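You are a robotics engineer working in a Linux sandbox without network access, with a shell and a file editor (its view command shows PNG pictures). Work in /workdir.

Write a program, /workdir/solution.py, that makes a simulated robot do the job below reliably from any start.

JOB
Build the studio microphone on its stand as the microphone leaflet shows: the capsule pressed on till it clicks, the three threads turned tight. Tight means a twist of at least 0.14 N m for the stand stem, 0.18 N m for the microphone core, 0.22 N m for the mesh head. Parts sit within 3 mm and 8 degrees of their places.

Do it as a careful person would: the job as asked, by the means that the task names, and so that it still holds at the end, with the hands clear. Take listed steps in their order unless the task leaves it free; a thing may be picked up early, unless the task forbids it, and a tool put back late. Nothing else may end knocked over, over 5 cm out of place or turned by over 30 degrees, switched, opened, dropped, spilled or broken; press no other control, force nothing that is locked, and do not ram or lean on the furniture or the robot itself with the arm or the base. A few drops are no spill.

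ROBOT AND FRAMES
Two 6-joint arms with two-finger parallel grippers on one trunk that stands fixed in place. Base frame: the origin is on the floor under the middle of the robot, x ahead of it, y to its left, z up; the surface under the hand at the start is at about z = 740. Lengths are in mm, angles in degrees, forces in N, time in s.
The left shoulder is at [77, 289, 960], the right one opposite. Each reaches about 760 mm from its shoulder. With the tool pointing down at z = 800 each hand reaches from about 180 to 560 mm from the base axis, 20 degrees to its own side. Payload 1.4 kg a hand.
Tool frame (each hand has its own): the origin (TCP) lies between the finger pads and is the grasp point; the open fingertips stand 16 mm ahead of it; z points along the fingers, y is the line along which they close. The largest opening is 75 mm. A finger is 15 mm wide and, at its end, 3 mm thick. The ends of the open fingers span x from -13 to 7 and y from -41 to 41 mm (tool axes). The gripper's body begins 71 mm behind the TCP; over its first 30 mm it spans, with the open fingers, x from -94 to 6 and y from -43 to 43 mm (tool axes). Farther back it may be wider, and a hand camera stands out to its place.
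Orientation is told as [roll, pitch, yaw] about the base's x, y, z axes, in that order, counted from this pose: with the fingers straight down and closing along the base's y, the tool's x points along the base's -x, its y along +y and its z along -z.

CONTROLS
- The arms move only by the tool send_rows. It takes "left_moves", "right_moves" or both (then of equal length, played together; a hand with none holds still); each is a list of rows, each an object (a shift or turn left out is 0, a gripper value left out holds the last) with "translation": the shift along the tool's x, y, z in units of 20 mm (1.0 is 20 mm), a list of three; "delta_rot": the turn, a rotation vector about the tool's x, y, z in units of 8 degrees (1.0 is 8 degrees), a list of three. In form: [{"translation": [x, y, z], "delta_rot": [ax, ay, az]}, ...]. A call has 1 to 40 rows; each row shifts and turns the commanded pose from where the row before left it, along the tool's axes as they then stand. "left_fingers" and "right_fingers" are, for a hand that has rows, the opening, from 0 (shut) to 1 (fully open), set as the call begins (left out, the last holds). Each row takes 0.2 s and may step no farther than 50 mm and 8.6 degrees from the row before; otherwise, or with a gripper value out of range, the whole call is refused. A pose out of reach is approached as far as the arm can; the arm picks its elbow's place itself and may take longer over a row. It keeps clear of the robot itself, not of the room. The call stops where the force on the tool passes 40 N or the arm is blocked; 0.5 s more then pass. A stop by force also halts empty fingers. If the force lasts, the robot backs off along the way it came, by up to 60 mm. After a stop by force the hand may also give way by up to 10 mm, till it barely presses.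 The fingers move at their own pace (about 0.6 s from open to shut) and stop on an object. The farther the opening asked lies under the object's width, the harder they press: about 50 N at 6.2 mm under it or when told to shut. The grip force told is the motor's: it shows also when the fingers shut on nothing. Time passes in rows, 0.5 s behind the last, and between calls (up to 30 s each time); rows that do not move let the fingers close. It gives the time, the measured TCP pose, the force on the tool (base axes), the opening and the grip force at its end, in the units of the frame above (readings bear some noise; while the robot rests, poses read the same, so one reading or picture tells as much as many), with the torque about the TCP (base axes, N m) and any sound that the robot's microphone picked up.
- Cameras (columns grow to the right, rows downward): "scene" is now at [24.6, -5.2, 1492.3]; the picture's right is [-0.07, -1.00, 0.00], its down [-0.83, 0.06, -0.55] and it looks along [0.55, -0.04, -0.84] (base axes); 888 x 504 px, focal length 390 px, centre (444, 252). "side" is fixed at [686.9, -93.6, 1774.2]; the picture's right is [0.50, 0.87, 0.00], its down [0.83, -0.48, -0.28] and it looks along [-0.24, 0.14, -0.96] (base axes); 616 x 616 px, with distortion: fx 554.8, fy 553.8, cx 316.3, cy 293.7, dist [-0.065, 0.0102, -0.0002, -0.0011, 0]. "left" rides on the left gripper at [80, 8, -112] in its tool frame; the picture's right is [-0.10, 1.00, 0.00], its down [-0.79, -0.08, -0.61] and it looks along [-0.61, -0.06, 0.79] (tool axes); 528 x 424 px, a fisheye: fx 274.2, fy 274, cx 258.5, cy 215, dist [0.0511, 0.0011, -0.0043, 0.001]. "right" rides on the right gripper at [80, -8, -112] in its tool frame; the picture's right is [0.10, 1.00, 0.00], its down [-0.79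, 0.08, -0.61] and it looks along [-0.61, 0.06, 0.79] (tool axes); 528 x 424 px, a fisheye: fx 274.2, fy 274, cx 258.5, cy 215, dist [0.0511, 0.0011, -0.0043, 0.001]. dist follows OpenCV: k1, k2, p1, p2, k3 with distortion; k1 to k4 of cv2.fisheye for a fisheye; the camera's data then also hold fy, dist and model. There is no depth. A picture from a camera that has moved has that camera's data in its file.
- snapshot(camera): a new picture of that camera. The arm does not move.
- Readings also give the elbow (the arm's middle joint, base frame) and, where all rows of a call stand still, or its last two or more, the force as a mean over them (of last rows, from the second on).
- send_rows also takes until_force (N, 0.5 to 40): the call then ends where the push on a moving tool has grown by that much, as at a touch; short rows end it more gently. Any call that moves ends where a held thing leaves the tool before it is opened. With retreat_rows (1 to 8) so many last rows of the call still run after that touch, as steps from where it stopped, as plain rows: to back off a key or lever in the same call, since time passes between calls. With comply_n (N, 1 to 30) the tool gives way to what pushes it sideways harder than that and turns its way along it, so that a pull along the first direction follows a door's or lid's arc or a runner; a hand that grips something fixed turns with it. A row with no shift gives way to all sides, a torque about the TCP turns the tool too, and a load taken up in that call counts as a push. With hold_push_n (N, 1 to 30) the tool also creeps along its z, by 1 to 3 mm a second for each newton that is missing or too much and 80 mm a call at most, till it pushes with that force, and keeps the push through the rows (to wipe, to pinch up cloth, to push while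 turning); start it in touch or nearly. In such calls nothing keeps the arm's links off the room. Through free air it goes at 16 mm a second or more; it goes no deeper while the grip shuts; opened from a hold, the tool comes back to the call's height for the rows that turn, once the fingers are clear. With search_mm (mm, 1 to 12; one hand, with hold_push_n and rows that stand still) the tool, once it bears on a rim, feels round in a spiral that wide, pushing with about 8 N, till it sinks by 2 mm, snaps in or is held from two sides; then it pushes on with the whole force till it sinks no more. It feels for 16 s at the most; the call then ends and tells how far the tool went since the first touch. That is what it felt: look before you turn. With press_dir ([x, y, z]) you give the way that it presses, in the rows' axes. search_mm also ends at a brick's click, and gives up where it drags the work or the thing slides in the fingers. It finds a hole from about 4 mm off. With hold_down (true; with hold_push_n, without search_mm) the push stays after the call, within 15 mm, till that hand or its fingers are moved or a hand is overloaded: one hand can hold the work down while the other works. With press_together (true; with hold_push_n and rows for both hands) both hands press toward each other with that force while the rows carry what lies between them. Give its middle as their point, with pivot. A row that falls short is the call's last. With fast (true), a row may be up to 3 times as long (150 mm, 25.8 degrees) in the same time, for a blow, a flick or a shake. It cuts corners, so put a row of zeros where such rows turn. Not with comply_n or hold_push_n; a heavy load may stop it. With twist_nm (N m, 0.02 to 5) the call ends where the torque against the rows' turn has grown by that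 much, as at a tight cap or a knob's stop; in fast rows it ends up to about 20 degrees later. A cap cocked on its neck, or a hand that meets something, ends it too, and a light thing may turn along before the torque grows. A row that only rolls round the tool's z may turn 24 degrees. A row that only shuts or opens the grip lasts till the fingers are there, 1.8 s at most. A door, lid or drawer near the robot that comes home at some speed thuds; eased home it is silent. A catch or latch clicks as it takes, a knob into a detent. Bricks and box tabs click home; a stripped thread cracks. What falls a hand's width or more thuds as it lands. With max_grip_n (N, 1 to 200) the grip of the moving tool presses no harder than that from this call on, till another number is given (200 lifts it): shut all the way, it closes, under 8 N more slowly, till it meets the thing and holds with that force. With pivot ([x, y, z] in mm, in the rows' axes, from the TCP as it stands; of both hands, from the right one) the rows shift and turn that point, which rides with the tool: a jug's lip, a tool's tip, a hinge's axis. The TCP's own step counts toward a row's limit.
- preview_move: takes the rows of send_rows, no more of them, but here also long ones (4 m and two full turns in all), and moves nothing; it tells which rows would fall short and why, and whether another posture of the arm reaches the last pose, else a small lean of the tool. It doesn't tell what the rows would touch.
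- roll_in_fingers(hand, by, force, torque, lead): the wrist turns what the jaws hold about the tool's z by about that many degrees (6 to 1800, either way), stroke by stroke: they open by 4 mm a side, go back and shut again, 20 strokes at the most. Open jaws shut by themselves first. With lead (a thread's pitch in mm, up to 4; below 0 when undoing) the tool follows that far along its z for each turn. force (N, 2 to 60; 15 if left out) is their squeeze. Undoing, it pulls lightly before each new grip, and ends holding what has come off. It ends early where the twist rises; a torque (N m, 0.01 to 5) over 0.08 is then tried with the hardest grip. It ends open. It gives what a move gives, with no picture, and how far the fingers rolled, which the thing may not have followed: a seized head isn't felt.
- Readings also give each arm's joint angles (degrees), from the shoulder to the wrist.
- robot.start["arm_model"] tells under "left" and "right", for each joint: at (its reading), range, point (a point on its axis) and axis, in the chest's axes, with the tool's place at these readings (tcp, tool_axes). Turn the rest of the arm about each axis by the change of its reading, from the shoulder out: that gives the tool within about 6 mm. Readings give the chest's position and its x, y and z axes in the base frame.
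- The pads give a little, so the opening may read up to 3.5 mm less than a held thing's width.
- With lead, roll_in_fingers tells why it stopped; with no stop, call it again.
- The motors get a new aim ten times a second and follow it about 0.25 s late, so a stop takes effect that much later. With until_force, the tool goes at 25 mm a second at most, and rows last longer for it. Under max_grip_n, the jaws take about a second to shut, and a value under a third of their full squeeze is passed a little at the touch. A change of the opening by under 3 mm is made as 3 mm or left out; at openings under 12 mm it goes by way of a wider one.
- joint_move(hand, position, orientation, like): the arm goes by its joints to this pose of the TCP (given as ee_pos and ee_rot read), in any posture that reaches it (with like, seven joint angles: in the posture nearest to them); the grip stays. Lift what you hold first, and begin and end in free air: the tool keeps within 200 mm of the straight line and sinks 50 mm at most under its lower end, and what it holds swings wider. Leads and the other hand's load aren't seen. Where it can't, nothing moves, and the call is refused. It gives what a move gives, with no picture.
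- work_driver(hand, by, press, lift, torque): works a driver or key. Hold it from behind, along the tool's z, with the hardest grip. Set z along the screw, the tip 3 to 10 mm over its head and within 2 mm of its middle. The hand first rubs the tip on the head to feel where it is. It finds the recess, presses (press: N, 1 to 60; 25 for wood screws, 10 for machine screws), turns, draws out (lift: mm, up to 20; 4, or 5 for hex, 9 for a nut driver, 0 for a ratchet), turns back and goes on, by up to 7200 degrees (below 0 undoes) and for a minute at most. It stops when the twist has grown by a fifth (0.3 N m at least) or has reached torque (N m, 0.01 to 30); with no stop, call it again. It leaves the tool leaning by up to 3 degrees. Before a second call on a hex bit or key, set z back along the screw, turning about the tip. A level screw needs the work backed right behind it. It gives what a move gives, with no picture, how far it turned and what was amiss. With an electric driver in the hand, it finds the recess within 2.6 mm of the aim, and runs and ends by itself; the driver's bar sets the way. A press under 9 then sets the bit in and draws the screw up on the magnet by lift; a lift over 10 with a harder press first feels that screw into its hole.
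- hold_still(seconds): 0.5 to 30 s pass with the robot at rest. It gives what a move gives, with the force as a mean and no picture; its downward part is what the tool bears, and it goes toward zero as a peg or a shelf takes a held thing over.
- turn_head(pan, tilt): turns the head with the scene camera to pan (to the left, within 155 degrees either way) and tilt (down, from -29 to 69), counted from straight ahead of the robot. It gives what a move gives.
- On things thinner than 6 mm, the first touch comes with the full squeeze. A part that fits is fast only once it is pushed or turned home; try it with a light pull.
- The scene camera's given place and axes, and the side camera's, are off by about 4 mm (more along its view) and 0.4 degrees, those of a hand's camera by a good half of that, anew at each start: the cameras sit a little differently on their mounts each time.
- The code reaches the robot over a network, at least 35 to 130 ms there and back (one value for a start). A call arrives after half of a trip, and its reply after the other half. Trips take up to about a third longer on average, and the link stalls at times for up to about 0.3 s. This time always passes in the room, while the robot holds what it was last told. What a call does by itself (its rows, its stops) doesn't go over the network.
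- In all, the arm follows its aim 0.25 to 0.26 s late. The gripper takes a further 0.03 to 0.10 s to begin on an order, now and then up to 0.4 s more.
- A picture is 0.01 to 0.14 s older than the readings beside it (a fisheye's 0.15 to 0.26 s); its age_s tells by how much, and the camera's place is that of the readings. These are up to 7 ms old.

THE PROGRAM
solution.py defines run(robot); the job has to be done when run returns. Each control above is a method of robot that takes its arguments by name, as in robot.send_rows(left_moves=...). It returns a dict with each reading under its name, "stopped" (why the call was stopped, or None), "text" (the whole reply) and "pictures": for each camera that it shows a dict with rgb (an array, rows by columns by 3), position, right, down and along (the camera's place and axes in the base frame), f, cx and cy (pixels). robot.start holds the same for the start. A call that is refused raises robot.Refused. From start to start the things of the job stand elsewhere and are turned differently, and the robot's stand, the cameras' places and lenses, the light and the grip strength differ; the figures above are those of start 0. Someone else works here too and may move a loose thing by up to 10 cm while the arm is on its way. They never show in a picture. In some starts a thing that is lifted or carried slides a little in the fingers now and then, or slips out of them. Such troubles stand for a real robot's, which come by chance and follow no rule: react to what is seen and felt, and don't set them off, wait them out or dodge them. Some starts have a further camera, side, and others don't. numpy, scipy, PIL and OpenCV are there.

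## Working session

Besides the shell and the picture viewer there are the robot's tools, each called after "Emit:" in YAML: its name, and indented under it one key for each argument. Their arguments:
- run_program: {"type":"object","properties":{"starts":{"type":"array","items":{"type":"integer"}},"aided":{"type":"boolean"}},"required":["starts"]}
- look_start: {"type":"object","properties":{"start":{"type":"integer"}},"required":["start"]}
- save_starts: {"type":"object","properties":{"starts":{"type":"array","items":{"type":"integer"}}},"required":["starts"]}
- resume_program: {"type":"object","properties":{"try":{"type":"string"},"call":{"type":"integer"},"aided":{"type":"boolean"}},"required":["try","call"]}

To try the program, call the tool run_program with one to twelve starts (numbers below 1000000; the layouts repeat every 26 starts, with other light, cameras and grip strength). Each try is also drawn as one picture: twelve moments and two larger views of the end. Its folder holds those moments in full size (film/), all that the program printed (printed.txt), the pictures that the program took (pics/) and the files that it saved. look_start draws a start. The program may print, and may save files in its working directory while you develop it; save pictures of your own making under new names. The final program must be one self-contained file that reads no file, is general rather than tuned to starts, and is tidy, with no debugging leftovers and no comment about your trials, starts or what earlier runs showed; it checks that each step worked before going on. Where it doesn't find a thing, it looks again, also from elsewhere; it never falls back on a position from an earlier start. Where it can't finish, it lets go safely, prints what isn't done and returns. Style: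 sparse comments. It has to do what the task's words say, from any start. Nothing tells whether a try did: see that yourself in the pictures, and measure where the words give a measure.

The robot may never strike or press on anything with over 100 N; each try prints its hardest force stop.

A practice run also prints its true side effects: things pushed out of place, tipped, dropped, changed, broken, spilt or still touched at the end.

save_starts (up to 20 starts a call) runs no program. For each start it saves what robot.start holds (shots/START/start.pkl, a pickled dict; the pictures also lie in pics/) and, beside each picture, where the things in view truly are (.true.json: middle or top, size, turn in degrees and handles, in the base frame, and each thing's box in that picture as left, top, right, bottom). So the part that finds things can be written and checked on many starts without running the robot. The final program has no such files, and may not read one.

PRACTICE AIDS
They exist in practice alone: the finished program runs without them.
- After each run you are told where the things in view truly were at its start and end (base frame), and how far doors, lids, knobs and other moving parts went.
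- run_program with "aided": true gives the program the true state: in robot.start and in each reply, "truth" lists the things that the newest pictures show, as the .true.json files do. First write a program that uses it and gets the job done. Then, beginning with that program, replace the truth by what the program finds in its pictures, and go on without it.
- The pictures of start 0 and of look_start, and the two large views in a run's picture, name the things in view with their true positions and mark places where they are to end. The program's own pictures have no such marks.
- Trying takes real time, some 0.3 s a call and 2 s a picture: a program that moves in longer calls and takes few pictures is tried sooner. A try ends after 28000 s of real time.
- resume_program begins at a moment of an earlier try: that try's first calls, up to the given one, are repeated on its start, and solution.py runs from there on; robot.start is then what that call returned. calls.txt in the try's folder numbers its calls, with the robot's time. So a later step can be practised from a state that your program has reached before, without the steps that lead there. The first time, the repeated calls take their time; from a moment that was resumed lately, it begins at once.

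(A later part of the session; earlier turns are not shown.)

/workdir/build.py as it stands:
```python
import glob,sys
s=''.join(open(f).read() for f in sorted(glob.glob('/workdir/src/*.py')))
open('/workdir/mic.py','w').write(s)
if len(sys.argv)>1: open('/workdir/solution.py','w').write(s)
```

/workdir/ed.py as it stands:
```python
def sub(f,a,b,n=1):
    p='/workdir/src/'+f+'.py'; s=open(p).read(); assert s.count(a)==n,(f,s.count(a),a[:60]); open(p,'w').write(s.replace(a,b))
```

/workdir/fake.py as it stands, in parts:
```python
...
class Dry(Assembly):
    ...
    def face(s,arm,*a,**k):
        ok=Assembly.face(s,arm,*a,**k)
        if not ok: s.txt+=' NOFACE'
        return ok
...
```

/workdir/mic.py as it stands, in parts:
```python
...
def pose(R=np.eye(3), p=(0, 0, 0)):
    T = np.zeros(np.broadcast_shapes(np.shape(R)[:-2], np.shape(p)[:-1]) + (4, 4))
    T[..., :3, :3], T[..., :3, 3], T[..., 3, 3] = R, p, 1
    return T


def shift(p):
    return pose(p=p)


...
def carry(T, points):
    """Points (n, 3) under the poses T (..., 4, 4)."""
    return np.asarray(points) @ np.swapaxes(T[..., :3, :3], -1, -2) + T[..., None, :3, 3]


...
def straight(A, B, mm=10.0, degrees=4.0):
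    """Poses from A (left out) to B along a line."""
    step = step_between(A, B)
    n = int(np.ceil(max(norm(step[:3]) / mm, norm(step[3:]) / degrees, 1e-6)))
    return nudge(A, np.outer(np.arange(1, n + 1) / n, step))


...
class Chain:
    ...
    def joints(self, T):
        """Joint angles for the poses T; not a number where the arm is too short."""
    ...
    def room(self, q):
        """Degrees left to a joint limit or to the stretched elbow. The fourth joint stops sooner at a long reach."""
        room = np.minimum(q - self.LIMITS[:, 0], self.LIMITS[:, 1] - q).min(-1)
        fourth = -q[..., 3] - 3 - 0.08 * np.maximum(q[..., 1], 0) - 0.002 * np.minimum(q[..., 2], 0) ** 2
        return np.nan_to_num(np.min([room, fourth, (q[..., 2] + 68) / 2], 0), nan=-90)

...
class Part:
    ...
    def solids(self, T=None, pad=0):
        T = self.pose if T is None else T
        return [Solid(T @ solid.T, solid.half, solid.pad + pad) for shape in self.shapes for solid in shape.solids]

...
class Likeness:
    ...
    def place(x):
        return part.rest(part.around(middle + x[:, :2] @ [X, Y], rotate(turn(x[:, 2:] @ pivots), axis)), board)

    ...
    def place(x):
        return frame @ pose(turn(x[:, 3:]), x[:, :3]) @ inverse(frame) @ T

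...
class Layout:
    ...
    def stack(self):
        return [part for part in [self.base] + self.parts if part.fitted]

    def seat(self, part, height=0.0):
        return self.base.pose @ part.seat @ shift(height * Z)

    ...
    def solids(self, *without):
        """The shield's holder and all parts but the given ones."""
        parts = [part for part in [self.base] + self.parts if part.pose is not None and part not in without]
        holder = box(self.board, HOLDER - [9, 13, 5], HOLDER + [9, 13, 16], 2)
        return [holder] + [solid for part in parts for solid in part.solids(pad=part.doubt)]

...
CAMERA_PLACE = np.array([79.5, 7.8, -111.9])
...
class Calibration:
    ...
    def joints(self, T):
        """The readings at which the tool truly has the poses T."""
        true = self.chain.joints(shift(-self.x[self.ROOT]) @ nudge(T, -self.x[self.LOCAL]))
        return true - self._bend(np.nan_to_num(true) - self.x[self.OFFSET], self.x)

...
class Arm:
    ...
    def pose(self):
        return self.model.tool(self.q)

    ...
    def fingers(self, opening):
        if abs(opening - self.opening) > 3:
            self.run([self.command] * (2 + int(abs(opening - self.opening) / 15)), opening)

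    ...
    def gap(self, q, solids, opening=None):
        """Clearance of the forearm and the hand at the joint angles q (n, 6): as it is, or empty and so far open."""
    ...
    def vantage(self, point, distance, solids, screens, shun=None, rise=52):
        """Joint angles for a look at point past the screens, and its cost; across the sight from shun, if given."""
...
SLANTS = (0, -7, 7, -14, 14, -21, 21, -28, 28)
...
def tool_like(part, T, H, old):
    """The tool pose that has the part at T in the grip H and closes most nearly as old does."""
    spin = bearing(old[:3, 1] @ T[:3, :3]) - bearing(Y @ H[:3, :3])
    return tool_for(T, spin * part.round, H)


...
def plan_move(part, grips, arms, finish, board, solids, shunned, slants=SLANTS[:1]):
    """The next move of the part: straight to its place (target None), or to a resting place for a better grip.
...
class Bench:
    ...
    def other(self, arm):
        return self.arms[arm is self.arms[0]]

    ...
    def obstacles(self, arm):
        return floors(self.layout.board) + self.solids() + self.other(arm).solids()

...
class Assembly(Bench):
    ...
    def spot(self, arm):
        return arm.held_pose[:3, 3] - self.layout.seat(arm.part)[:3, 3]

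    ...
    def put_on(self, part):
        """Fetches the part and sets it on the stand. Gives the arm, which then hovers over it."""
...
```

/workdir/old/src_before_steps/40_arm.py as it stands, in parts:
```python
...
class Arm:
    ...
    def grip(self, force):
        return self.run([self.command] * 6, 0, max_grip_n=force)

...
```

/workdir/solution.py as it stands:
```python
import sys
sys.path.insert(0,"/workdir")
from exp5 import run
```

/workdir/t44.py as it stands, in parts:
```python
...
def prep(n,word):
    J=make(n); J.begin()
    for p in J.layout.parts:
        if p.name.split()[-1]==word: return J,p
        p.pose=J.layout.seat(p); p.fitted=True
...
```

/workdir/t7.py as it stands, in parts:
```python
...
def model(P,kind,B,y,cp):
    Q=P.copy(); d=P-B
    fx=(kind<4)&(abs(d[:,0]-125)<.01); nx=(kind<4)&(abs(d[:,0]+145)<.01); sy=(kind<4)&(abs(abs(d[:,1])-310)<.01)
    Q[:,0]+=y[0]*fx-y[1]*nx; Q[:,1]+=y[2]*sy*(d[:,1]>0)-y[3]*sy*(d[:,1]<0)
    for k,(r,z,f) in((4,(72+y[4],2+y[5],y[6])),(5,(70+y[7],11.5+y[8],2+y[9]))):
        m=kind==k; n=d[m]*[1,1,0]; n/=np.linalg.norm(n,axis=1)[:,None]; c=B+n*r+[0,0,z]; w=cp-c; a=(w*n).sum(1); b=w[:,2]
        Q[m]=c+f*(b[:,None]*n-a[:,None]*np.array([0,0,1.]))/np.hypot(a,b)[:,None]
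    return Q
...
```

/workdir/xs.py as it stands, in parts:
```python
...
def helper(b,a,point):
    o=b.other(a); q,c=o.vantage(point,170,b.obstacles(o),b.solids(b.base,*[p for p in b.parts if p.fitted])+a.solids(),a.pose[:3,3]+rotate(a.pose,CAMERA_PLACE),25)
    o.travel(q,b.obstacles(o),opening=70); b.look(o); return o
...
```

```bash
cd /workdir; cat src/37_sight.py
```

```text
# ---------------------------------------------------------------- finding parts

# Where parts may lie, in the board's frame.
AREA_LOW, AREA_HIGH = np.array([-190.0, -340]), np.array([300.0, 600])
PLAIN_EDGE = 0.25
# Scores from which a find counts at all, and from which it needs no second view.
FAINT, CLEAR = 45, 130
Find = namedtuple("Find", "part pose score edges colour seen")


def hidden(points, eye, solids):
    """Which points the solids hide from the eye."""
    steps = np.r_[1, 2.5, 5, 8, np.arange(12, 60, 6), np.arange(60, 300, 8)]
    rays = points[:, None] + np.minimum(steps, norm(eye - points)[:, None])[..., None] * unit(eye - points)[:, None]
    return clearance(rays, np.zeros(len(steps)), [solid._replace(pad=0) for solid in solids], 0.0) < -0.3


def colours_of(view):
    """Each pixel's colour in the terms of LOOKS."""
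    log = view.log - view.white
    raw = np.log(view.rgb.mean(-1) + 14)
    grain = cv2.medianBlur(cv2.GaussianBlur(np.abs(raw - cv2.medianBlur(raw, 5)), (0, 0), 1.2), 3)
    return np.dstack([log[..., 0] - log[..., 1], log[..., 2] - log[..., 1], log.mean(-1),
                      np.log(grain + 0.02) - np.log(np.median(grain) + 0.02)])


def weigh_looks(view, board, solids, expected=()):
    """Notes in the view, for each pixel and look, how much likelier its colour is with that look than on the ground.

    The solids give no evidence; the expected ones do, but don't count as ground.
    """
    colours, uv = colours_of(view), view.pixel_grid()
    width, count = np.array([0.035, 0.05, 0.2, 0.4]), np.array([64, 48, 18, 7])
    cells = np.clip((colours - [-0.5, -1.5, -2.2, -0.6]) / width, 0, count - 1).astype(int)
    cells = np.ravel_multi_index(tuple(np.moveaxis(cells, -1, 0)), count)
    top, low, high = (carry(inverse(board), view.ground(uv, z))[..., :2] for z in (BOARD_Z, TABLE_Z, BOARD_Z + STAND_HEIGHT))
    far = norm(low - carry(inverse(board), [view.eye])[0, :2]) ** 2 + (view.eye[2] - TABLE_Z) ** 2
    blur = 1 + norm(view.eye - board[:3, 3]) / view.focal[0]
    stand = np.minimum(norm(top - STAND[:2]), norm(high - STAND[:2])) < STAND_RADIUS + blur
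    green = (np.abs(top) < BOARD_HALF - blur).all(-1)
    rim = ~green & ((np.abs(top) < BOARD_HALF + blur).all(-1) | (np.abs(low) < BOARD_HALF + blur).all(-1))
    table = ~green & ~rim & ((low > AREA_LOW) & (low < AREA_HIGH)).all(-1)
    known = view.covered.copy()
    for solid in solids:
        if len(solid.half) == 3 or solid.half[0] < STAND_RADIUS:
            view.shade(known, corners(solid), 1)
    free, ground, rest = view.inside(uv, 1) & (known == 0), np.zeros(cells.shape), ~(green | rim | table)
    for solid in expected:
        view.shade(known, corners(solid), 2)
    far[rest], bare = 1, free & (known == 0)
    for zone, reach in ((green & ~stand, ~table), (table, ~green), (rim, 0.4 * rim), (stand, 4.0 * stand), (rest, rest)):
        tally = np.bincount(cells[zone & bare], far[zone & bare], count.prod()) / (far[zone & bare].sum() + 1)
        density = gaussian_filter(tally.reshape(count), 0.7, truncate=3).ravel() / width.prod()
        ground = np.maximum(ground, reach * density[cells])
    own = np.stack([(0.375 / np.array(spread) / (1 + ((colours - mean) / spread) ** 2 / 4) ** 2.5).prod(-1)
                    for mean, spread in LOOKS.values()], -1)
    odds = np.log(0.12 + 0.88 * own / (0.2 * ground + 0.1 * own.max(-1) + 0.003)[..., None])
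    view.odds = np.float32(odds * free[..., None])


def edge_match(edges, uv, along):
    """How well the picture's edges run along these directions at the pixels uv."""
    x, y = np.moveaxis(unit(along), -1, 0)
    found = sample(edges, uv)
    return found[..., 0] * (y * y - x * x) - found[..., 1] * 2 * x * y


def colour_match(view, uv, looks):
    columns, rows = np.moveaxis(np.clip(uv + 0.5, 0, np.array(view.green.shape[::-1]) - 1).astype(int), -1, 0)
    return view.odds[rows, columns, looks]


def colour_weight(view, point):
    """What a square mm of colour counts against a mm of edge; edges blur first with distance."""
    return 0.005 + 0.022 * norm(point - view.eye) / view.focal[0]


def showing(part, eye, spacing):
    """Outline points, their pieces and lengths, then skin points, their looks and areas, that show to the eye."""
    points, pieces = part.outline(eye, spacing)
    free = ~hidden(points, eye, part.solids(pose()))
    skin, normals, looks = part.skin
    areas = dot(normals, unit(eye - skin))
    bare = (areas > 0) & ~hidden(skin, eye, part.solids(pose()))
    return ((points[free], pieces[free], norm(np.cross(pieces, unit(eye - points)))[free]),
            (skin[bare], looks[bare], areas[bare]))


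class Likeness:
    """How well poses of a part near T suit a view."""

    def __init__(self, view, part, T, solids, focus=None):
        self.view, self.balance = view, colour_weight(view, part.middle(T))
        spacing = max(1.5, 2.5 * norm(part.middle(T) - view.eye) / view.focal[0], part.radius / 10)
        outline, skin = showing(part, carry(inverse(T), [view.eye])[0], spacing)
        whole = outline[2].sum()
        (self.points, pieces, self.lengths), (self.skin, self.looks, self.areas) = (
            [values[view.inside(view.pixels(world), 3) & ~hidden(world, view.eye, solids)] for values in group]
            for group in (outline, skin) for world in [carry(T, group[0])])
        self.seen, world = self.lengths.sum() / whole, carry(T, self.points)
        self.along = view.pixels(world + 0.1 * rotate(T, pieces)) - view.pixels(world)
        if focus is not None:
            self.lengths = self.lengths / (1 + (norm(world - focus) / 40) ** 2)

    def edges(self, poses):
        return edge_match(self.view.edges, self.view.pixels(carry(poses, self.points)), self.along) @ self.lengths

    def colour(self, poses):
        return colour_match(self.view, self.view.pixels(carry(poses, self.skin)), self.looks) @ self.areas

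    def __call__(self, poses):
        return self.edges(poses) - PLAIN_EDGE * self.lengths.sum() + self.balance * self.colour(poses)


def climb(score_near, place, x, spread, rounds=9, count=120):
    """Finds the best pose by drawing ever closer samples round x. place turns parameters into poses."""
    draw, shape = np.random.default_rng(0), np.diag(np.square(spread, dtype=float))
    for k in range(rounds):
        if k % 3 == 0:
            score = score_near(place(x[None])[0])
        trials = np.vstack([x, draw.multivariate_normal(x, shape, count)])
        best = trials[np.argsort(-score(place(trials)))[:count // 8]]
        weights = np.linspace(1, 0.1, len(best)) ** 2
        shape = 0.25 * shape + 0.75 * np.einsum("n,ni,nj->ij", weights, best - x, best - x) / weights.sum()
        x = weights @ best / weights.sum()
    return place(x[None])[0]


def judge(views, part, T, solids):
    terms = [Likeness(view, part, T, solids) for view in views]
    score, edges, colour, length, area = np.sum(
        [[term(T), term.edges(T), term.colour(T), term.lengths.sum(), term.areas.sum()] for term in terms], 0)
    return Find(part, T, score, edges / (length + 1), colour / (area + 1), max(term.seen for term in terms))


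def fit_resting(views, part, T, board, solids, reach, rounds=9, count=96):
    """The part's resting pose near T that suits the views best."""
    def score_near(T):
        terms = [Likeness(view, part, T, solids) for view in views]
        return lambda poses: sum(term(poses) for term in terms)

    middle, axis = part.middle(T), T[:3, 2]
    leaning = abs(relief(carry(inverse(board), middle[None])[0, :2])[0]) < part.size
    upright = abs(axis[2]) > 0.6
    if upright and not leaning:
        axis, turns = Z * np.sign(axis[2]), [0, 0]
    elif upright:
        turns = [2.5 * reach, 2.5 * reach]
    else:
        turns = [2 * reach, 2.5 * reach if leaning else 1.5]
    pivots = np.array([X, Y] if upright else [Z, unit(np.cross(Z, axis))])

    def place(x):
        return part.rest(part.around(middle + x[:, :2] @ [X, Y], rotate(turn(x[:, 2:] @ pivots), axis)), board)

    return judge(views, part, climb(score_near, place, np.zeros(4), [reach, reach] + turns, rounds, count), solids)


def fit_free(views, part, T, side, solids, spread, far):
    """The pose near T that suits the views best.

    Its six parameters are shifts along and turns about side, the line across that, and the part's axis.
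    spread is how much each of them is in doubt, and far holds other values of them that are worth a try.
    """
    axis = T[:3, 2]
    across = unit(np.cross(axis, side))
    frame = pose(np.c_[np.cross(across, axis), across, axis], part.middle(T))

    def place(x):
        return frame @ pose(turn(x[:, 3:]), x[:, :3]) @ inverse(frame) @ T

    def score_near(near):
        def score(poses):
            x = step_between(pose(), inverse(frame) @ poses @ inverse(T) @ frame)
            return sum(term(poses) for term in terms) - 2 * np.log1p((x / (spread + 1e-3)) ** 2).sum(-1)

        terms = [Likeness(view, part, near, solids) for view in views]
        return score

    starts, merit = [np.zeros(6)], score_near(T)(place(far))
    for _ in range(3):
        starts.append(far[merit.argmax()])
        merit[norm((far - starts[-1]) / [3, 3, 3, 8, 8, 8]) < 1] = -np.inf
    poses = [climb(score_near, place, x, np.minimum(spread, [1.2, 1.2, 1.2, 3, 3, 3])) for x in starts]
    return judge(views, part, max(poses, key=lambda found: score_near(found)(found)), solids)


def anchor(view, parts, solids, focus, reach=4):
    """Shifts the camera across its sight till the view suits the parts' edges near focus. Gives the shift."""
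    steps = combinations(*[np.linspace(-reach, reach, 41)] * 2) @ axis_pose(focus, focus - view.eye)[:3, :2].T
    score = -2 * np.log1p(dot(steps, steps) / 2)
    for part in parts:
        others = [solid for other in parts if other is not part for solid in other.solids()]
        score = score + Likeness(view, part, part.pose, solids + others, focus).edges(shift(-steps) @ part.pose)
    view.T = shift(steps[score.argmax()]) @ view.T
    return steps[score.argmax()]


@cache
def sketches(part):
    """Evenly spread samples of what shows of a round part, and their weight, for each 10 degrees off its axis."""
    def thin(group, count):
        sums = np.cumsum(group[2])
        keep = np.searchsorted(sums, (np.arange(count) + 0.5) / count * sums[-1])
        return group[0][keep] - part.height / 2 * Z, group[1][keep], sums[-1] / count

    views = [showing(part, 300 * about(Y, angle)[:, 2] + part.height / 2 * Z, 1.5) for angle in np.arange(0.1, 181, 10)]
    columns = map(np.array, zip(*[thin(outline, 40) + thin(skin, 16) for outline, skin in views]))
    return [np.float32(values) if values.dtype == float else values for values in columns]


def rough_scores(view, edges, part, middles, axes):
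    """A quick likeness for many places of a round part's middle, each with its axis."""
    sight, uv = view.eye - middles, view.pixels(middles)
    aside = unit(np.cross(axes, sight) + 1e-6)
    frames = np.stack([np.cross(aside, axes), aside, axes], 1)
    spans = np.float32(np.dstack([view.pixels(middles[:, None] + frames) - uv[:, None],
                                  frames @ (sight / dot(sight, sight)[:, None])[..., None]]))
    rows = np.round(angle_between(axes, unit(sight)) / 10).astype(int)
    points, pieces, length, skin, looks, area = (values[rows] for values in sketches(part))
    points, skin = (np.float32(uv[:, None]) + q[..., :2] / (1 - q[..., 2:]) for q in (points @ spans, skin @ spans))
    lines, colours = edge_match(edges, points, pieces @ spans[..., :2]), colour_match(view, skin, looks)
    return (1.6 * lines - PLAIN_EDGE).sum(1) * length + colour_weight(view, middles) * colours.sum(1) * area


def likely_spots(view, part, board, solids, point):
    """The spots (x, y in the board's frame) where the view shows most of the part's colours and most edges."""
    spots = combinations(*[np.arange(a, b, 4) for a, b in zip(AREA_LOW, AREA_HIGH)])
    centres = carry(board, np.c_[spots, level(spots) + min(part.radius, part.height / 2)])
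    near = norm(centres - view.eye) < view.range if point is None else norm(centres - point) < 25
    at = np.flatnonzero(near & view.inside(view.pixels(centres)))
    at = at[clearance(centres[at, None], np.zeros(1), solids) > 2]
    own = view.odds[..., np.unique(part.skin[2])].max(-1) + 2 * np.minimum(norm(view.edges), 1)
    out = np.vstack([np.zeros(3), heading(np.arange(0, 360, 45.0)) * 0.8 * part.radius])
    merit = sample(cv2.GaussianBlur(own, (0, 0), 1.5), view.pixels(centres[at, None] + out)).mean(1)
    return spots[at[np.argsort(-merit)[:1500]]]


def ways_to_lie(part, spots):
    """Middles and axes, in the board's frame, of the part at these spots: level, or tipped over the board's edge."""
    ways = heading(np.arange(0, 180 if part.either_way else 360, 10.0 if part.height > 70 else 15.0))
    axes = np.vstack([Z, -Z] * part.round + [ways] * int(part.height > part.radius))
    spots, axes = np.repeat(spots, len(axes), 0), np.tile(axes, (len(spots), 1))
    beyond, out, above, below = relief(spots)
    extent = np.where(axes[:, 2] == 0, np.abs(dot(axes, out)) * part.height / 2, part.radius)
    tips = (beyond > -4) & (beyond < extent)
    angle = np.degrees(np.arcsin((above - below) / np.maximum(beyond + extent, 18)))
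    axes = np.vstack([axes, rotate(turn(np.cross(Z, out[tips]) * angle[tips, None]), axes[tips])])
    floor = np.r_[np.where(beyond < 0, above, below), below[tips]]
    return np.c_[np.vstack([spots, spots[tips]]), floor - part.lowest(part.around(np.zeros(3), axes))], axes


def propose(view, part, board, solids, point):
    """Rough poses at which the view suits the part."""
    spots, found = likely_spots(view, part, board, solids, point), []
    if not len(spots):
        return found
    middles, axes = ways_to_lie(part, spots)
    middles, axes = carry(board, middles), axes @ board[:3, :3].T
    edges = cv2.GaussianBlur(view.edges, (0, 0), 1.3 * view.focal[0] / np.percentile(norm(middles - view.eye), 20))
    scores = np.concatenate([rough_scores(view, edges, part, middles[k:k + 4000], axes[k:k + 4000])
                             for k in range(0, len(axes), 4000)])
    while len(found) < (10 if part.height > part.radius else 4) and scores.max() > 0:
        middle, axis = middles[scores.argmax()], axes[scores.argmax()]
        near = norm(middles - middle) < part.size / 2 + 4
        scores[near] *= np.where(axes[near] @ axis > 0.85, 0, 0.85)
        along = part.around(middle + np.outer(np.arange(-16, 17, 2), unit(view.eye - middle)), axis)
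        found.append(along[np.abs(part.rest(along, board) - along)[:, 2, 3].argmin()])
    return found


def clashes(part, T, solids):
    inner = part.middle(T) + np.vstack(np.multiply.outer([0.75, 0.3], carry(T, part.hull) - part.middle(T)))
    return clearance(inner[None], np.zeros(1), [solid._replace(pad=0) for solid in solids])[0] < -1


def candidates(view, part, board, solids, point=None):
    """The few poses of the part that suit the view best: at its believed place, and anywhere or near the point."""
    def fit(starts, *effort):
        finds = [fit_resting([view], part, T, board, solids, *effort) for T in starts]
        return sorted((find for find in finds if not clashes(part, find.pose, solids)), key=lambda find: -find.score)

    starts = propose(view, part, board, solids, point) + [part.pose] * (part.pose is not None)
    starts = [find.pose for find in fit(starts, 2.5, 3, 96)[:5]]
    if starts and not part.either_way:
        body = max(part.bands, key=lambda band: band.high - band.low)
        starts.append(starts[0] @ swing((body.low + body.high) / 2 * Z, X, 180))
    return fit(starts, 1.3, 6, 64)


def blanked(view, solids):
    """A copy of the view in which these solids give no evidence."""
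    view, taken = copy(view), np.zeros_like(view.covered)
    for solid in solids:
        view.shade(taken, corners(solid), 2)
    view.odds, view.edges = (np.where(taken[..., None], 0, values) for values in (view.odds, view.edges))
    return view


def search(view, parts, board, solids):
    """Where the parts show in the view. Each place goes to the part that explains it best, or was there before."""
    def merit(find):
        stays = find.part.pose is not None and norm(find.part.middle(find.pose) - find.part.middle()) < 12
        return find.score * (1.7 if stays and find.score > FAINT else 1)

    pending, chosen = {part: candidates(view, part, board, solids) for part in parts}, []
    while any(pending.values()):
        best = max(itertools.chain(*pending.values()), key=merit)
        part = best.part
        if best.score < FAINT:
            break
        if judge([view], part, best.pose, solids).score < 0.75 * best.score or clashes(part, best.pose, solids):
            pending[part] = candidates(view, part, board, solids)
        else:
            del pending[part]
            chosen.append(best)
            view, solids = blanked(view, part.solids(best.pose)), solids + part.solids(best.pose)
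    return chosen


class Layout:
    """What is known of the board and the things on it, and the pictures taken since anything was moved."""

    def __init__(self, board):
        self.board, self.views = board, []
        self.base, *self.parts = make_parts()
        self.shield = self.parts[-1]
        self.base.pose, self.base.fitted, self.base.doubt = board @ shift(STAND), True, 1.5
        self.holder = board @ shift(HOLDER + X)
        self.shield.pose, self.shield.doubt = self.holder, 2

    def in_holder(self, part):
        return part is self.shield and part.pose is not None and part.pose[2, 2] > 0.95

    def others(self, part):
        """The other loose parts whose places are known."""
        return [other for other in self.loose() if other is not part and other.pose is not None]

    def loose(self):
        return [part for part in self.parts if not (part.fitted or part.held or self.in_holder(part))]

    def stack(self):
        return [part for part in [self.base] + self.parts if part.fitted]

    def seat(self, part, height=0.0):
        return self.base.pose @ part.seat @ shift(height * Z)

    def move_stack(self, motion):
        for part in self.stack():
            part.pose = motion @ part.pose

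    def solids(self, *without):
        """The shield's holder and all parts but the given ones."""
        parts = [part for part in [self.base] + self.parts if part.pose is not None and part not in without]
        holder = box(self.board, HOLDER - [9, 13, 5], HOLDER + [9, 13, 16], 2)
        return [holder] + [solid for part in parts for solid in part.solids(pad=part.doubt)]

    def note(self, view, expected=()):
        weigh_looks(view, self.board, self.solids(*self.loose()) + view.screens, expected)
        self.views = self.views[:1] + self.views[1:][-7:] + [view]

    def fit_in_holder(self, view, solids):
        cocked = combinations([-8, 0, 8], [0], [0, 8], [0], [-5, 0, 5], [0])
        return fit_free([view], self.shield, self.holder, X, solids, np.array([2, 2, 2, 1, 2, 1]), cocked)

    def survey(self, view):
        """Places the loose parts by one picture from the head, but for those believed to be hidden from it."""
        self.views = []
        self.note(view)
        if self.shield in self.loose() and self.fit_in_holder(view, []).score > CLEAR:
            self.shield.pose, self.shield.doubt = self.holder, 2
        fixed = self.solids(*self.loose())
        parts = [part for part in self.loose() if part.pose is None or Likeness(view, part, part.pose, fixed).seen > 0.6]
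        for find in search(view, parts, self.board, self.solids(*parts)):
            if find.score > CLEAR:
                find.part.pose, find.part.doubt = find.pose, 4

    def showing(self, part, T, count):
        """The nearest views that show the part at T."""
        views = [view for view in self.views if norm(part.middle(T) - view.eye) < view.range
                 and Likeness(view, part, T, self.solids(part)).seen > 0.5]
        return views[:1] + sorted(views[1:], key=lambda view: norm(part.middle(T) - view.eye))[:count - 1]

    def refit(self, part, T, reach):
        views, solids = self.showing(part, T, 4), self.solids(part)
        find = fit_resting(views, part, T, self.board, solids, reach, 6, 64) if views else None
        return find if find and not clashes(part, find.pose, solids) else Find(part, T, 0, 0, 0, 0)

    def seek(self, part, shunned):
        """Places the part where the views agree on it best, away from the shunned solids."""
        others = [solid for other in self.others(part) for solid in other.solids()]
        views, solids = self.views, self.solids(part) + shunned
        self.views = [blanked(view, others) for view in views]
        finds = [self.refit(part, find.pose, 2) for view in self.views
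                 for find in candidates(view, part, self.board, solids + view.screens)[:3]]
        self.views, best = views, max(finds, key=lambda find: find.score, default=None)
        part.pose, part.doubt = best.pose if best and best.score > FAINT else None, 4

    def mistaken(self, find, view):
        """Whether another loose part explains the find's place clearly better. That part is then placed there."""
        part = find.part
        rivals = [rival for other in self.loose() if other is not part for rival in candidates(
            view, other, self.board, self.solids(part, other) + view.screens, part.middle(find.pose))[:1]]
        rivals = [rival for rival in rivals if rival.score > 1.25 * find.score and rival.edges > 0.55
                  and clashes(part, find.pose, rival.part.solids(rival.pose))]
        for rival in sorted(rivals, key=lambda rival: rival.score)[-1:]:
            rival.part.pose, rival.part.doubt = rival.pose, 4
        return bool(rivals)

    def confirm(self, part, view):
        """Refines the part's pose and its neighbours' by a close view. False where the part isn't there."""
        self.note(view, part.solids())
        if self.in_holder(part):
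            return self.fit_in_holder(view, self.solids(part) + view.screens).edges > 0.45
        for other in self.others(part):
            if other.doubt > 2 and clashes(part, part.pose, other.solids()):
                other.pose = None
        solids = self.solids(part) + view.screens
        finds = candidates(view, part, self.board, solids, part.middle())
        if not finds:
            return False
        best = max((self.refit(part, T, 1.3) for T in [part.pose] + [find.pose for find in finds[:3]]),
                   key=lambda find: find.score)
        here = fit_resting([view], part, best.pose, self.board, solids, 0.8, 3, 64)
        if not best.score or here.score < 0.5 * finds[0].score:
            best = here = finds[0]
        if here.edges < 0.45 or here.colour < -1.1 or here.colour < 1 and self.mistaken(here, view):
            return False
        turned = part.either_way and dot(best.pose[:3, 2], part.pose[:3, 2]) < 0
        part.pose, part.doubt = part.flipped(best.pose) if turned else best.pose, 0
        for other in self.others(part):
            if norm(other.middle() - part.middle()) < 150:
                find = self.refit(other, other.pose, 2)
                other.pose, other.doubt = find.pose, 1 if find.edges > 0.5 else 4
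        return True
```

```bash
cd /workdir; cp -r src old/src_057; cat > e70.py <<'EOF'
from ed import sub
sub('50_grasp','''            return plan_move(part, grips, arms, finish, board, solids, shunned, SLANTS)
''','''            return plan_move(part, grips, arms, finish, board, solids, shunned, SLANTS)
        if max(solid.pad for solid in solids) > 5:
            closer = [solid._replace(pad=min(solid.pad, 5)) for solid in solids]
            return plan_move(part, grips, arms, finish, board, closer, shunned, slants)
''')
sub('60_bench','''    def face(self, arm, point, distance, screens, shun=None, rise=52):
        """Brings the hand's camera to where it sees the point. False where there is no such place."""
        goal = arm.vantage(point, distance, self.obstacles(arm), screens, shun, rise)[0]
''','''    def face(self, arm, point, distance, screens, shun=None, rise=52, reserved=()):
        """Brings the hand's camera to where it sees the point. False where there is no such place."""
        goal = arm.vantage(point, distance, [*self.obstacles(arm), *reserved], screens, shun, rise)[0]
''')
sub('70_steps','''        screens = layout.solids(*layout.stack()) + arm.solids()
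        if helper.part is None:
            helper.fingers(70)
        self.face(helper, layout.seat(part, height)[:3, 3], 170, screens, carry(arm.pose, [CAMERA_PLACE])[0], 25)
''','''        screens = layout.solids(*layout.stack()) + arm.solids()
        way_down = shift(part.play * Z - self.spot(arm) if arm.part is part else np.zeros(3))
        reserved = [solid._replace(T=way_down @ solid.T, pad=0) for solid in arm.solids()[1:]]
        if helper.part is None:
            helper.fingers(70)
        self.face(helper, layout.seat(part, height)[:3, 3], 170, screens, carry(arm.pose, [CAMERA_PLACE])[0], 25, reserved)
''')
EOF
python3 e70.py; python3 build.py; export OMP_NUM_THREADS=1 OPENBLAS_NUM_THREADS=1; timeout 550 python3 fake.py '(23,49,6,24)' damper ring capsule shield
```

```text
== 23 base [480.  30.] t284 | damper: l15/34 (5s) | ring: r55/46 (4s) | capsule: r30/25a7W10 (20s) | shield: r70/14 (6s)
== 49 base [480.  30.] t309 | damper: l15/34 (5s) | ring: r25/46 (5s) | capsule: r15/25a14>UW15 l25/25W11 (18s) | shield: r70/14 (6s)
== 6 base [430.  30.] t341 | damper: l20/34 [the rubber damper can't be lined up in this grip @line_up<put_on<fit] l5/34 (10s) | ring: r50/46 (5s) | capsule: l45/25 (9s) | shield: r70/14 (7s)
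== 24 base [480. -20.] t272 | damper: l25/34 (3s) | ring: r25/46 (4s) | capsule: r35/25 (7s) | shield: r70/14 (6s)
```

```bash
cd /workdir; cat > t65.py <<'EOF'
from t44 import *
import mic
orig=Dry.line_up
def line_up(self,arm,aim):
    T = tool_like(arm.part, aim, arm.grip.H, arm.pose)
    way = arm.model.joints(straight(arm.pose, T)); O=self.obstacles(arm)
    print(arm.part.name,'room',arm.chain.room(way).round(1),'gap',arm.gap(way,O,arm.opening).round(1),'q',arm.q.round(),way[-1].round(), 'spot',self.spot(arm).round(1), 'open',arm.opening)
    g=[arm.gap(way,[s],arm.opening).min() for s in O]; print([(k,len(O),round(g[k],1),O[k].T[:3,3].round().tolist(),np.round(O[k].half),O[k].pad) for k in np.argsort(g)[:3]])
    print('helper',self.other(arm).q.round(),self.other(arm).pose[:3,3].round())
    orig(self,arm,aim)
Dry.line_up=line_up
J,p=prep(6,'damper')
try: J.put_on(p)
except Trouble as e: print(e)
EOF
cat t44.py | head -12; export OMP_NUM_THREADS=1 OPENBLAS_NUM_THREADS=1; python3 t65.py
```

```text
from fake import *
def prep(n,word):
    J=make(n); J.begin()
    for p in J.layout.parts:
        if p.name.split()[-1]==word: return J,p
        p.pose=J.layout.seat(p); p.fitted=True
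if __name__=='__main__':
  for n,word in eval(sys.argv[1]):
    J,p=prep(n,word); G=grips_of(p); print(n,word,len(G),p.middle(),p.pose[:3,2])
    for arm in J.arms:
        rows=[]
        for g in G:
rubber damper room [30.4 30.9] gap [ 2.9 -1.1] q [-36.  34.  -8. -49.  -2.   1.] [-37.  35.  -6. -52.  -2.   1.] spot [ 1.1  1.6 38. ] open 32.6
[(np.int64(32), 33, np.float64(-1.1), [375.0, -16.0, 882.0], array([20., 43., 18.]), 10), (np.int64(31), 33, np.float64(1.3), [359.0, -33.0, 914.0], array([36., 57., 18.]), 10), (np.int64(8), 33, np.float64(11.3), [430.0, 30.0, 826.0], array([ 4., 10.]), 1)]
helper [  40.    9.   54. -127.    3.   -0.] [372. -19. 870.]
the rubber damper can't be lined up in this grip
```

```bash
cd /workdir; python3 - <<'EOF'
from ed import sub
sub('70_steps','way_down @ solid.T, pad=0)','way_down @ solid.T)')
EOF
python3 build.py; export OMP_NUM_THREADS=1 OPENBLAS_NUM_THREADS=1; python3 t65.py | tail -3 | cut -c1-300; (timeout 1500 python3 fake.py 'range(26)' > fake_all.txt 2>&1 &) ; sleep 5
```

```text
rubber damper room [30.4 30.9] gap [13.9 11.3] q [-36.  34.  -8. -49.  -2.   1.] [-37.  35.  -6. -52.  -2.   1.] spot [ 1.1  1.6 38. ] open 32.6
[(np.int64(8), 33, np.float64(11.3), [430.0, 30.0, 826.0], array([ 4., 10.]), 1), (np.int64(7), 33, np.float64(21.9), [430.0, 30.0, 795.0], array([12., 21.]), 1), (np.int64(2), 33, np.float64(40.0), [490.0, -210.0, 758.0], array([ 9., 13., 10.]), 2)]
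helper [ 23. -14.  37. -60.  22.  27.] [ 329. -132.  955.]
```

```bash
cd /workdir; cat src/20_camera.py; cat devrun.py devsol.py
```

```text
# ---------------------------------------------------------------- cameras

def sample(image, uv):
    flat = np.asarray(uv, np.float32).reshape(-1, 2)
    n = len(flat)
    rows = np.resize(flat, (max(1, -(-n // 1024)) * 1024, 2)).reshape(-1, 1024, 2)
    out = cv2.remap(image, rows, None, cv2.INTER_LINEAR, borderMode=cv2.BORDER_REPLICATE)
    return out.reshape((-1,) + image.shape[2:])[:n].reshape(uv.shape[:-1] + image.shape[2:])


class View:
    """A picture with its lens and the pose T of its camera (x right, y down, z along)."""

    def __init__(self, picture):
        self.rgb = picture["rgb"].astype(np.float32)
        axes = np.array([picture["right"], picture["down"], picture["along"]]).T
        self.T = pose(Rotation.from_matrix(axes).as_matrix(), picture["position"])
        self.focal = np.array([picture["f"], picture.get("fy", picture["f"])])
        self.centre = np.array([picture["cx"], picture["cy"]]) - 0.5
        self.fisheye = list(picture["dist"]) if picture.get("model") == "fisheye" else None
        self.log = np.log(cv2.GaussianBlur(self.rgb, (0, 0), 0.8) + 6)
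        self.green = self.log[..., 1] - self.log[..., 0]
        self.bright = self.log.mean(-1)
        self.covered = np.zeros(self.green.shape, np.uint8)
        self.range, self.screens, self.white = 520 if self.fisheye else 1300, [], None

    @cached_property
    def edges(self):
        """How sharply an edge stands out at each pixel, as a vector at twice the angle of its slope."""
        image = cv2.GaussianBlur(np.log(self.rgb + 25), (0, 0), 0.9)
        gy, gx = np.gradient(image - 0.65 * image.mean(-1, keepdims=True), axis=(0, 1))
        xx, yy, xy = dot(gx, gx), dot(gy, gy), dot(gx, gy)
        around = cv2.GaussianBlur(xx + yy, (0, 0), 3.5) + 2.5 * np.median(xx + yy)
        return np.dstack([xx - yy, 2 * xy]) / (around + 0.3 * (xx + yy))[..., None]

    @property
    def eye(self):
        return self.T[:3, 3]

    def _stretch(self, angle):
        k, a = self.fisheye, angle * angle
        return 1 + a * (k[0] + a * (k[1] + a * (k[2] + a * k[3])))

    def lens(self, q):
        """Pixels of points given in the camera's axes."""
        if self.fisheye is None:
            return q[..., :2] / np.maximum(q[..., 2:], 1e-3) * self.focal + self.centre
        r = np.hypot(q[..., 0], q[..., 1]) + 1e-9
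        angle = np.arctan2(r, q[..., 2])
        return q[..., :2] * (angle * self._stretch(angle) / r)[..., None] * self.focal + self.centre

    def pixels(self, points):
        return self.lens((points - self.eye) @ self.T[:3, :3])

    def rays(self, uv):
        xy = (uv - self.centre) / self.focal
        angle = r = norm(xy) + 1e-9
        if self.fisheye is None:
            angle = np.arctan(r)
        else:
            for _ in range(6):
                angle = r / self._stretch(angle)
        return np.concatenate([xy * (np.sin(angle) / r)[..., None], np.cos(angle)[..., None]], -1) @ self.T[:3, :3].T

    def ground(self, uv, z):
        d = self.rays(uv)
        return self.eye + d * ((z - self.eye[2]) / np.minimum(d[..., 2], -1e-3))[..., None]

    def pixel_grid(self):
        h, w = self.green.shape
        return np.stack(np.meshgrid(np.arange(w, dtype=float), np.arange(h, dtype=float)), -1)

    def inside(self, uv, border=5):
        h, w = self.green.shape
        ok = (uv >= border).all(-1) & (uv[..., 0] < w - border) & (uv[..., 1] < h - border)
        ok &= sample(self.covered, uv) == 0
        return ok if self.fisheye is None else ok & (norm(uv - self.centre) < 305)

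    def shade(self, mask, points, grow):
        """Marks in mask what a convex thing with these points covers."""
        points = points[dot(unit(points - self.eye), self.T[:3, 2]) > 0.2]
        if len(points) > 2:
            hull = cv2.convexHull(np.round(self.pixels(points)).astype(np.int32))
            cv2.fillConvexPoly(mask, hull, 255)
            cv2.polylines(mask, [hull], True, 255, 2 * grow + 1)

    def across(self, points, tangents, outward):
        """Pixels of edge points, with the picture's directions along and across each edge."""
        uv = self.pixels(points)
        along = unit(self.pixels(points + 0.1 * tangents) - uv)
        normal = along[:, ::-1] * [1, -1]
        return uv, along, normal * np.where(dot(normal, self.pixels(points + 0.1 * outward) - uv) < 0, -1, 1)[:, None]

    @staticmethod
    def profiles(image, uv, along, normal, offsets):
        line = uv[:, None] + offsets[:, None] * normal[:, None]
        return sum(sample(image, line + k * along[:, None]) for k in (-1.5, 0, 1.5)) / 3

    def find_steps(self, image, floor, points, tangents, outward, reach):
        """Where image falls outward by most, from above floor, near each edge point."""
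        uv, along, normal = self.across(points, tangents, outward)
        offsets = np.arange(-reach - 2, reach + 2.1, 0.5)
        level = self.profiles(image, uv, along, normal, offsets)
        fall = (level[:, :-8] - level[:, 8:]) * (level[:, :-8] > floor)
        uv = uv + offsets[4:-4][fall.argmax(1), None] * normal
        colour = self.profiles(self.rgb, uv, along, normal, np.arange(-3, 3.1, 0.25))
        first, last = colour[:, :3].mean(1)[:, None], colour[:, -3:].mean(1)[:, None]
        share = dot(colour - first, last - first) / (dot(last - first, last - first) + 1e-6)
        uv = uv + normal * np.clip(0.25 * (0.5 - np.clip(share, -0.2, 1.2))[:, 3:-3].sum(1), -2, 2)[:, None]
        return uv, normal, (fall.max(1) > 0.1) & self.inside(uv)

    def locate(self, outline, image, floor, covariance):
        """Refines the camera's pose on known edges, and with eight unknowns also the place of the loose ones.

        Gives the step, its covariance, which edge points were matched and which are loose.
        """
        start, prior, step = self.T, np.linalg.inv(covariance), np.zeros(len(covariance))

        def project(points, loose, steps):
            slide = steps[..., 6:] @ np.eye(3)[:len(step) - 6]
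            points = points + loose[:, None] * slide[..., None, :]
            return self.lens(carry(inverse(nudge(start, steps[..., :6])), points))

        points, _, _, loose = outline()
        seen = self.inside(self.pixels(points))
        if seen.sum() < 12:
            return step, covariance, np.zeros(len(points), bool), loose
        moved = project(points[seen], loose[seen], np.linalg.cholesky(covariance).T)
        doubt = np.percentile(np.sqrt(((moved - self.pixels(points[seen])) ** 2).sum((0, 2))), 70)
        for reach in [r for r in (32, 22, 14) if r < 3 * doubt] + [8, 5, 3, 3]:
            points, tangents, outward, loose = outline()
            slid = points + np.outer(loose, step[6:] @ np.eye(3)[:len(step) - 6])
            uv, normal, ok = self.find_steps(image, floor, slid, tangents, outward, reach)

            def misses(steps):
                return dot(project(points, loose, steps) - uv, normal)

            step, info = robust_fit(misses, step, np.full(len(step), 0.01), prior, max(0.3, reach / 5 - 0.3), 0.3 * ok)
            self.T = nudge(start, step[:6])
        return step, np.linalg.inv(info), ok & (np.abs(misses(step)) < 0.8), loose


# ---------------------------------------------------------------- the work board

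TABLE_Z, BOARD_Z = 740.0, 752.0
BOARD_HALF = np.array([135.0, 310.0])
# In the board's frame: the middle of the stand's base and of the shield's holder.
STAND, HOLDER = np.array([10.0, 0, 0]), np.array([70.0, -240, 0])
STAND_RADIUS, STAND_HEIGHT = 72.0, 14.0


def relief(xy):
    """The nearest step in the ground, at the board's rim or the stand's: how far beyond it these spots of the
    board's frame are, the way down it, and the levels above and below."""
    rim, out = np.abs(xy) - BOARD_HALF, xy - STAND[:2]
    stand = np.abs(norm(out) - STAND_RADIUS) < np.abs(rim.max(-1))
    way = np.where(stand[..., None], unit(out), np.eye(2)[rim.argmax(-1)] * np.sign(xy))
    return (np.where(stand, norm(out) - STAND_RADIUS, rim.max(-1)), way @ [X, Y], stand * STAND_HEIGHT,
            ~stand * (TABLE_Z - BOARD_Z))


def level(xy):
    on_board = (np.abs(xy[..., 0]) < BOARD_HALF[0]) & (np.abs(xy[..., 1]) < BOARD_HALF[1])
    on_stand = (xy[..., 0] - STAND[0]) ** 2 + (xy[..., 1] - STAND[1]) ** 2 < STAND_RADIUS ** 2
    return on_stand * STAND_HEIGHT + ~on_board * (TABLE_Z - BOARD_Z)


def polyline(corners, spacing):
    """Points along a chain of corners, and the piece of line that each stands for."""
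    pieces = []
    for a, b in zip(corners, corners[1:]):
        n = max(1, round(norm(b - a) / spacing))
        pieces.append((a + np.outer((np.arange(n) + 0.5) / n, b - a), np.tile((b - a) / n, (n, 1))))
    return joined(pieces)


def rectangle(half, spacing):
    signs = np.array([[1, 1, 0], [-1, 1, 0], [-1, -1, 0], [1, -1, 0], [1, 1, 0]])
    points, tangents = polyline(signs * np.r_[half, 0], spacing)
    return points, tangents, np.cross(tangents, Z)


def green_outline(board, base, eye):
    """The edges of the board's green top: its rim and, where its place is known, the stand base's outline."""
    points, tangents, outward = rectangle(BOARD_HALF, 8)
    edges = [(carry(board, points), rotate(board, tangents), rotate(board, outward), np.zeros(len(points), bool))]
    if base is not None:
        out = heading(np.arange(0, 360, 4.0))
        facing = dot(out, eye - base - 72 * out)
        for side, (r, z, fillet) in ((facing > 15, (67.5, 5.3, 5.3)), (facing < -15, (68.5, 10, 4.4))):
            n = out[side]
            centres = base + r * n + z * Z
            bulge = unit((eye - centres)[:, 2:] * n - dot(eye - centres, n)[:, None] * Z)
            edges.append((centres + fillet * bulge, np.cross(Z, n), -bulge, np.ones(len(n), bool)))
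    return joined(edges)


def board_colour(view, board):
    """The board's log colour in this picture, or None where too little of it shows."""
    x, y = grid(np.arange(-125, 126, 8.0), np.arange(-300, 301, 8.0))
    uv = view.pixels(carry(board, np.c_[x, y, 0 * x]))
    colours = sample(view.log, uv[view.inside(uv)])
    green = colours[:, 1] - colours[:, 0]
    if len(green) < 30 or np.percentile(green, 90) < 0.1:
        return None
    colours = colours[green > np.percentile(green, 90) - 0.08]
    return np.median(colours - colours.mean(1)[:, None], 0) + np.percentile(colours.mean(1), 65)


def locate_on_board(view, board, base, covariance):
    colour = board_colour(view, board)
    floor = np.inf if colour is None else colour[1] - colour[0] - 0.16
    return view.locate(lambda: green_outline(board, base, view.eye), view.green, floor, covariance)


def find_board(view):
    """The pose of the middle of the board's top in the head camera's picture, or None."""
    place = view.ground(view.pixel_grid(), BOARD_Z)
    near = (np.abs(place[..., 0] - 500) < 350) & (np.abs(place[..., 1]) < 650)
    green = cv2.medianBlur(view.green, 5)
    mask = near & (green > np.percentile(green[near], 95) - 0.13)
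    count, labels, stats, _ = cv2.connectedComponentsWithStats(
        cv2.morphologyEx(mask.astype(np.uint8), cv2.MORPH_OPEN, np.ones((3, 3))))
    if count < 2:
        return None
    top = place[labels == 1 + stats[1:, cv2.CC_STAT_AREA].argmax()]
    middle, size, yaw = cv2.minAreaRect(top[:, :2].astype(np.float32))
    if np.abs(np.sort(size) - 2 * BOARD_HALF).max() > 45:
        return None
    yaw = (yaw + (90 if size[0] > size[1] else 0) + 90) % 180 - 90
    board = pose(about(Z, yaw), [*middle, BOARD_Z])
    told = view.T
    if locate_on_board(view, board, None, np.diag([8, 8, 5, 0.4, 0.4, 1.0]) ** 2)[2].sum() < 90:
        return None
    seen = told @ inverse(view.T) @ board
    flat = pose(about(Z, bearing(seen[:3, 0])), [*seen[:2, 3], BOARD_Z])
    view.T = flat @ inverse(board) @ view.T
    return flat
from dev import *
import mic, traceback, os
class Spy:
    def __init__(s,robot):
        s.r=robot; s.start=robot.start; s.Refused=robot.Refused; s.tr=truth(robot.start); s.calls=0; s.t=0; s.pic=None; s.npic=0; s.seen={}
    def __getattr__(s,k):
        f=getattr(s.r,k)
        def call(**kw):
            r=f(**kw); s.calls+=1; s.t=r.get('time',s.t); t=truth(r)
            for n,x in t.items():
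                if n in s.tr and n in NAMES.values() and norm(np.array(x['centre'])-s.tr[n]['centre'])>12 and not any(NAMES[p]==n for p in TOUCHED): log('   MOVED',n,s.tr[n]['centre'],x['centre'])
                s.seen[n]=s.calls
            s.tr.update(t)
            if k=='snapshot': s.pic=r['pictures'][kw['camera']]
            for q in r:
                if 'out of reach' in q: log('   !!',q,r[q])
            if r.get('heard') or r.get('stopped'): log('   !!',r.get('heard'),r.get('stopped'))
            return r
        return call
R=None; TOUCHED=set(); T0=time.time(); DUMP=[]; J=None
def log(*a):
    with open('log.txt','a') as f: print('%4d %4.0f %4.0f'%(R.calls,R.t,time.time()-T0),*a,file=f)
def tshow(p,rel=True):
    t=R.tr.get(NAMES[p.name]); b=R.tr.get(NAMES['stand base'])
    if not t or not b: return ''
    c=np.array(t['centre'],float)
    if rel: c=c-[*b['centre'][:2],752]-p.seat[:3,3]-[0,0,p.height/2]
    return 'TRUE%s %s y%.0f t%.0f'%('' if R.seen.get(NAMES[p.name],0)>=R.calls-2 else '(old)',c,t['yaw'],t['tilt'])
def bshow(p,T):
    S=J.layout.seat(p); return '%s tilt %s'%(p.middle(T)-p.middle(S),np.degrees(T[:2,2]))
def wrap(cls,name,before=None,after=None):
    f=getattr(cls,name)
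    def g(*a,**k):
        if before: before(*a,**k)
        r=f(*a,**k)
        if after: after(r,*a,**k)
        return r
    setattr(cls,name,g)
def off():
    b=R.tr.get(NAMES['stand base']); return J.layout.base.pose[:3,3]-[*b['centre'][:2],752] if b else 0
def perr_(p):
    t=R.tr.get(NAMES[p.name])
    if p.pose is None: return 'None'
    if not t: return '%s ax %s'%(p.middle(),p.pose[:3,2])
    d,e=terr(p,p.pose,t,off()); return 'err %s %.0fdeg'%(d,e)
wrap(Layout,'survey',after=lambda r,L,v:log('survey',*['%s:%s'%(p.name.split()[-1],perr_(p)) for p in L.loose() if p.pose is None or (R.tr and norm(terr(p,p.pose,R.tr[NAMES[p.name]],off())[0])>8)]))
wrap(Layout,'seek',after=lambda r,L,p,s:log('seek',p.name,perr_(p)))
HERE=['']
def _fr(f,v,p,T,b,s,reach,*a):
    if reach==0.8: HERE[0]='e%.2f c%.2f s%.0f'%(f.edges,f.colour,f.score)
wrap(mic,'fit_resting',after=_fr)
wrap(Layout,'confirm',before=lambda *a:HERE.__setitem__(0,''),after=lambda r,L,p,v:log('confirm',p.name,r,HERE[0],perr_(p),tshow(p,False)))
wrap(mic,'plan_move',after=lambda m,p,*a:log('plan',p.name,m.arm.side,'lean %.0f w %.0f'%(m.grip.lean,m.grip.width),m.grip.H[:3,3],'cost %.1f spin %.0f askew %.0f'%(m.grip.cost,m.spin,angle_between(m.askew[:3,2],m.grip.H[:3,2])),None if m.target is None else (m.target[:3,3],m.target[:3,2])))
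wrap(Arm,'take',before=lambda a,p,g:TOUCHED.add(p.name),after=lambda r,a,p,g:log('took',p.name,'w %.1f'%a.opening,'lean %.1f'%a.grip.lean,a.grip.H[:3,3],'F',a.reply[a.side+'_gripper_force']))
def _look(v,b,a): v.raw=R.pic; v.T0=v.T.copy(); v.side=a.side
wrap(Bench,'look',after=_look)
wrap(mic,'anchor',after=lambda r,v,*a:setattr(v,'anch',r))
def _free(f,views,p,T,side,solids,spread,far):
    log('  fit',p.name,'prior',bshow(p,T),'->',bshow(p,f.pose),'e %.2f c %.2f'%(f.edges,f.colour),'anch',*[getattr(v,'anch',None) for v in views],tshow(p))
    if SAVE and all(hasattr(v,"raw") for v in views):
        DUMP.append(dict(call=R.calls,name=p.name,T=T,side=side,spread=spread,found=f.pose,held=p.held,truth=dict(R.tr),base=J.layout.base.pose,board=J.layout.board,stack={q.name:q.pose for q in J.layout.stack()},
            views=[dict(raw={k:x for k,x in v.raw.items()},T0=v.T0,T=v.T,covered=np.packbits(v.covered>0),white=v.white,side=v.side) for v in views]))
wrap(mic,'fit_free',after=_free)
wrap(Assembly,'lower',before=lambda j,a,*k:log(' lower from',bshow(a.part,a.held_pose)),after=lambda r,j,a,*k:log(' lowered',bshow(a.part,a.held_pose),'effort',a.effort()))
def _fb(j,a,aim): j.c0=R.calls
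wrap(Assembly,'feel_in',before=_fb,after=lambda r,j,a,aim:log(' felt',a.part.name,R.calls-j.c0,j.spot(a)-a.part.entry*Z,'w %.1f'%a.opening))
wrap(Assembly,'stroke',after=lambda r,j,a,p,w,pace:log('  stroke',a.side,2.5*r[0],p.turned,r[1],'M %.2f w %.1f'%(-a.effort()[5],a.opening)))
wrap(Assembly,'reach',before=lambda j,a,p,g,T:log(' reach',a.side,p.name,'lean %.0f'%g.lean,g.H[:3,3],g.width))
def _tr(s,*a):
    Exception.__init__(s,*a)
    if R: log('  TROUBLE',*a,'<',*[f.name for f in traceback.extract_stack()[::-1] if f.filename.endswith('mic.py')][:6])
Trouble.__init__=_tr
def _pr(*a):
    if sys.exc_info()[0] and not isinstance(sys.exc_info()[1],Trouble): log(traceback.format_exc()[-900:])
    log('PRINT',*a); print(*a)
mic.print=_pr
wrap(Assembly,'withdraw',before=lambda j:log('withdraw'))
def _fit(r,j,p,f): log('DONE',p.name,tshow(p),'real %.0f'%(time.time()-T0))
wrap(Assembly,'fit',after=_fit)
def _init(r,j,robot):
    global J; J=j
wrap(Assembly,'__init__',after=_init)
def _gbj(a):
    l=a.command-a.q
    if np.abs(l).max()>1: log('   LEAD at park',a.side,l)
wrap(Arm,'go_home',before=_gbj)
SAVE=True
def run(robot,upto=None):
    global R; R=Spy(robot)
    try: mic.run(R)
    except Exception: log(traceback.format_exc()); print(traceback.format_exc()[-200:])
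    finally:
        if SAVE: pickle.dump(DUMP,open('dump.pkl','wb'))
        import resource; print('calls',R.calls,'sim %.0f real %.0f cpu %.0f MB %.0f'%(R.t,time.time()-T0,time.process_time(),resource.getrusage(resource.RUSAGE_SELF).ru_maxrss/1024))
import sys
sys.path.insert(0,'/workdir')
from devrun import run
```

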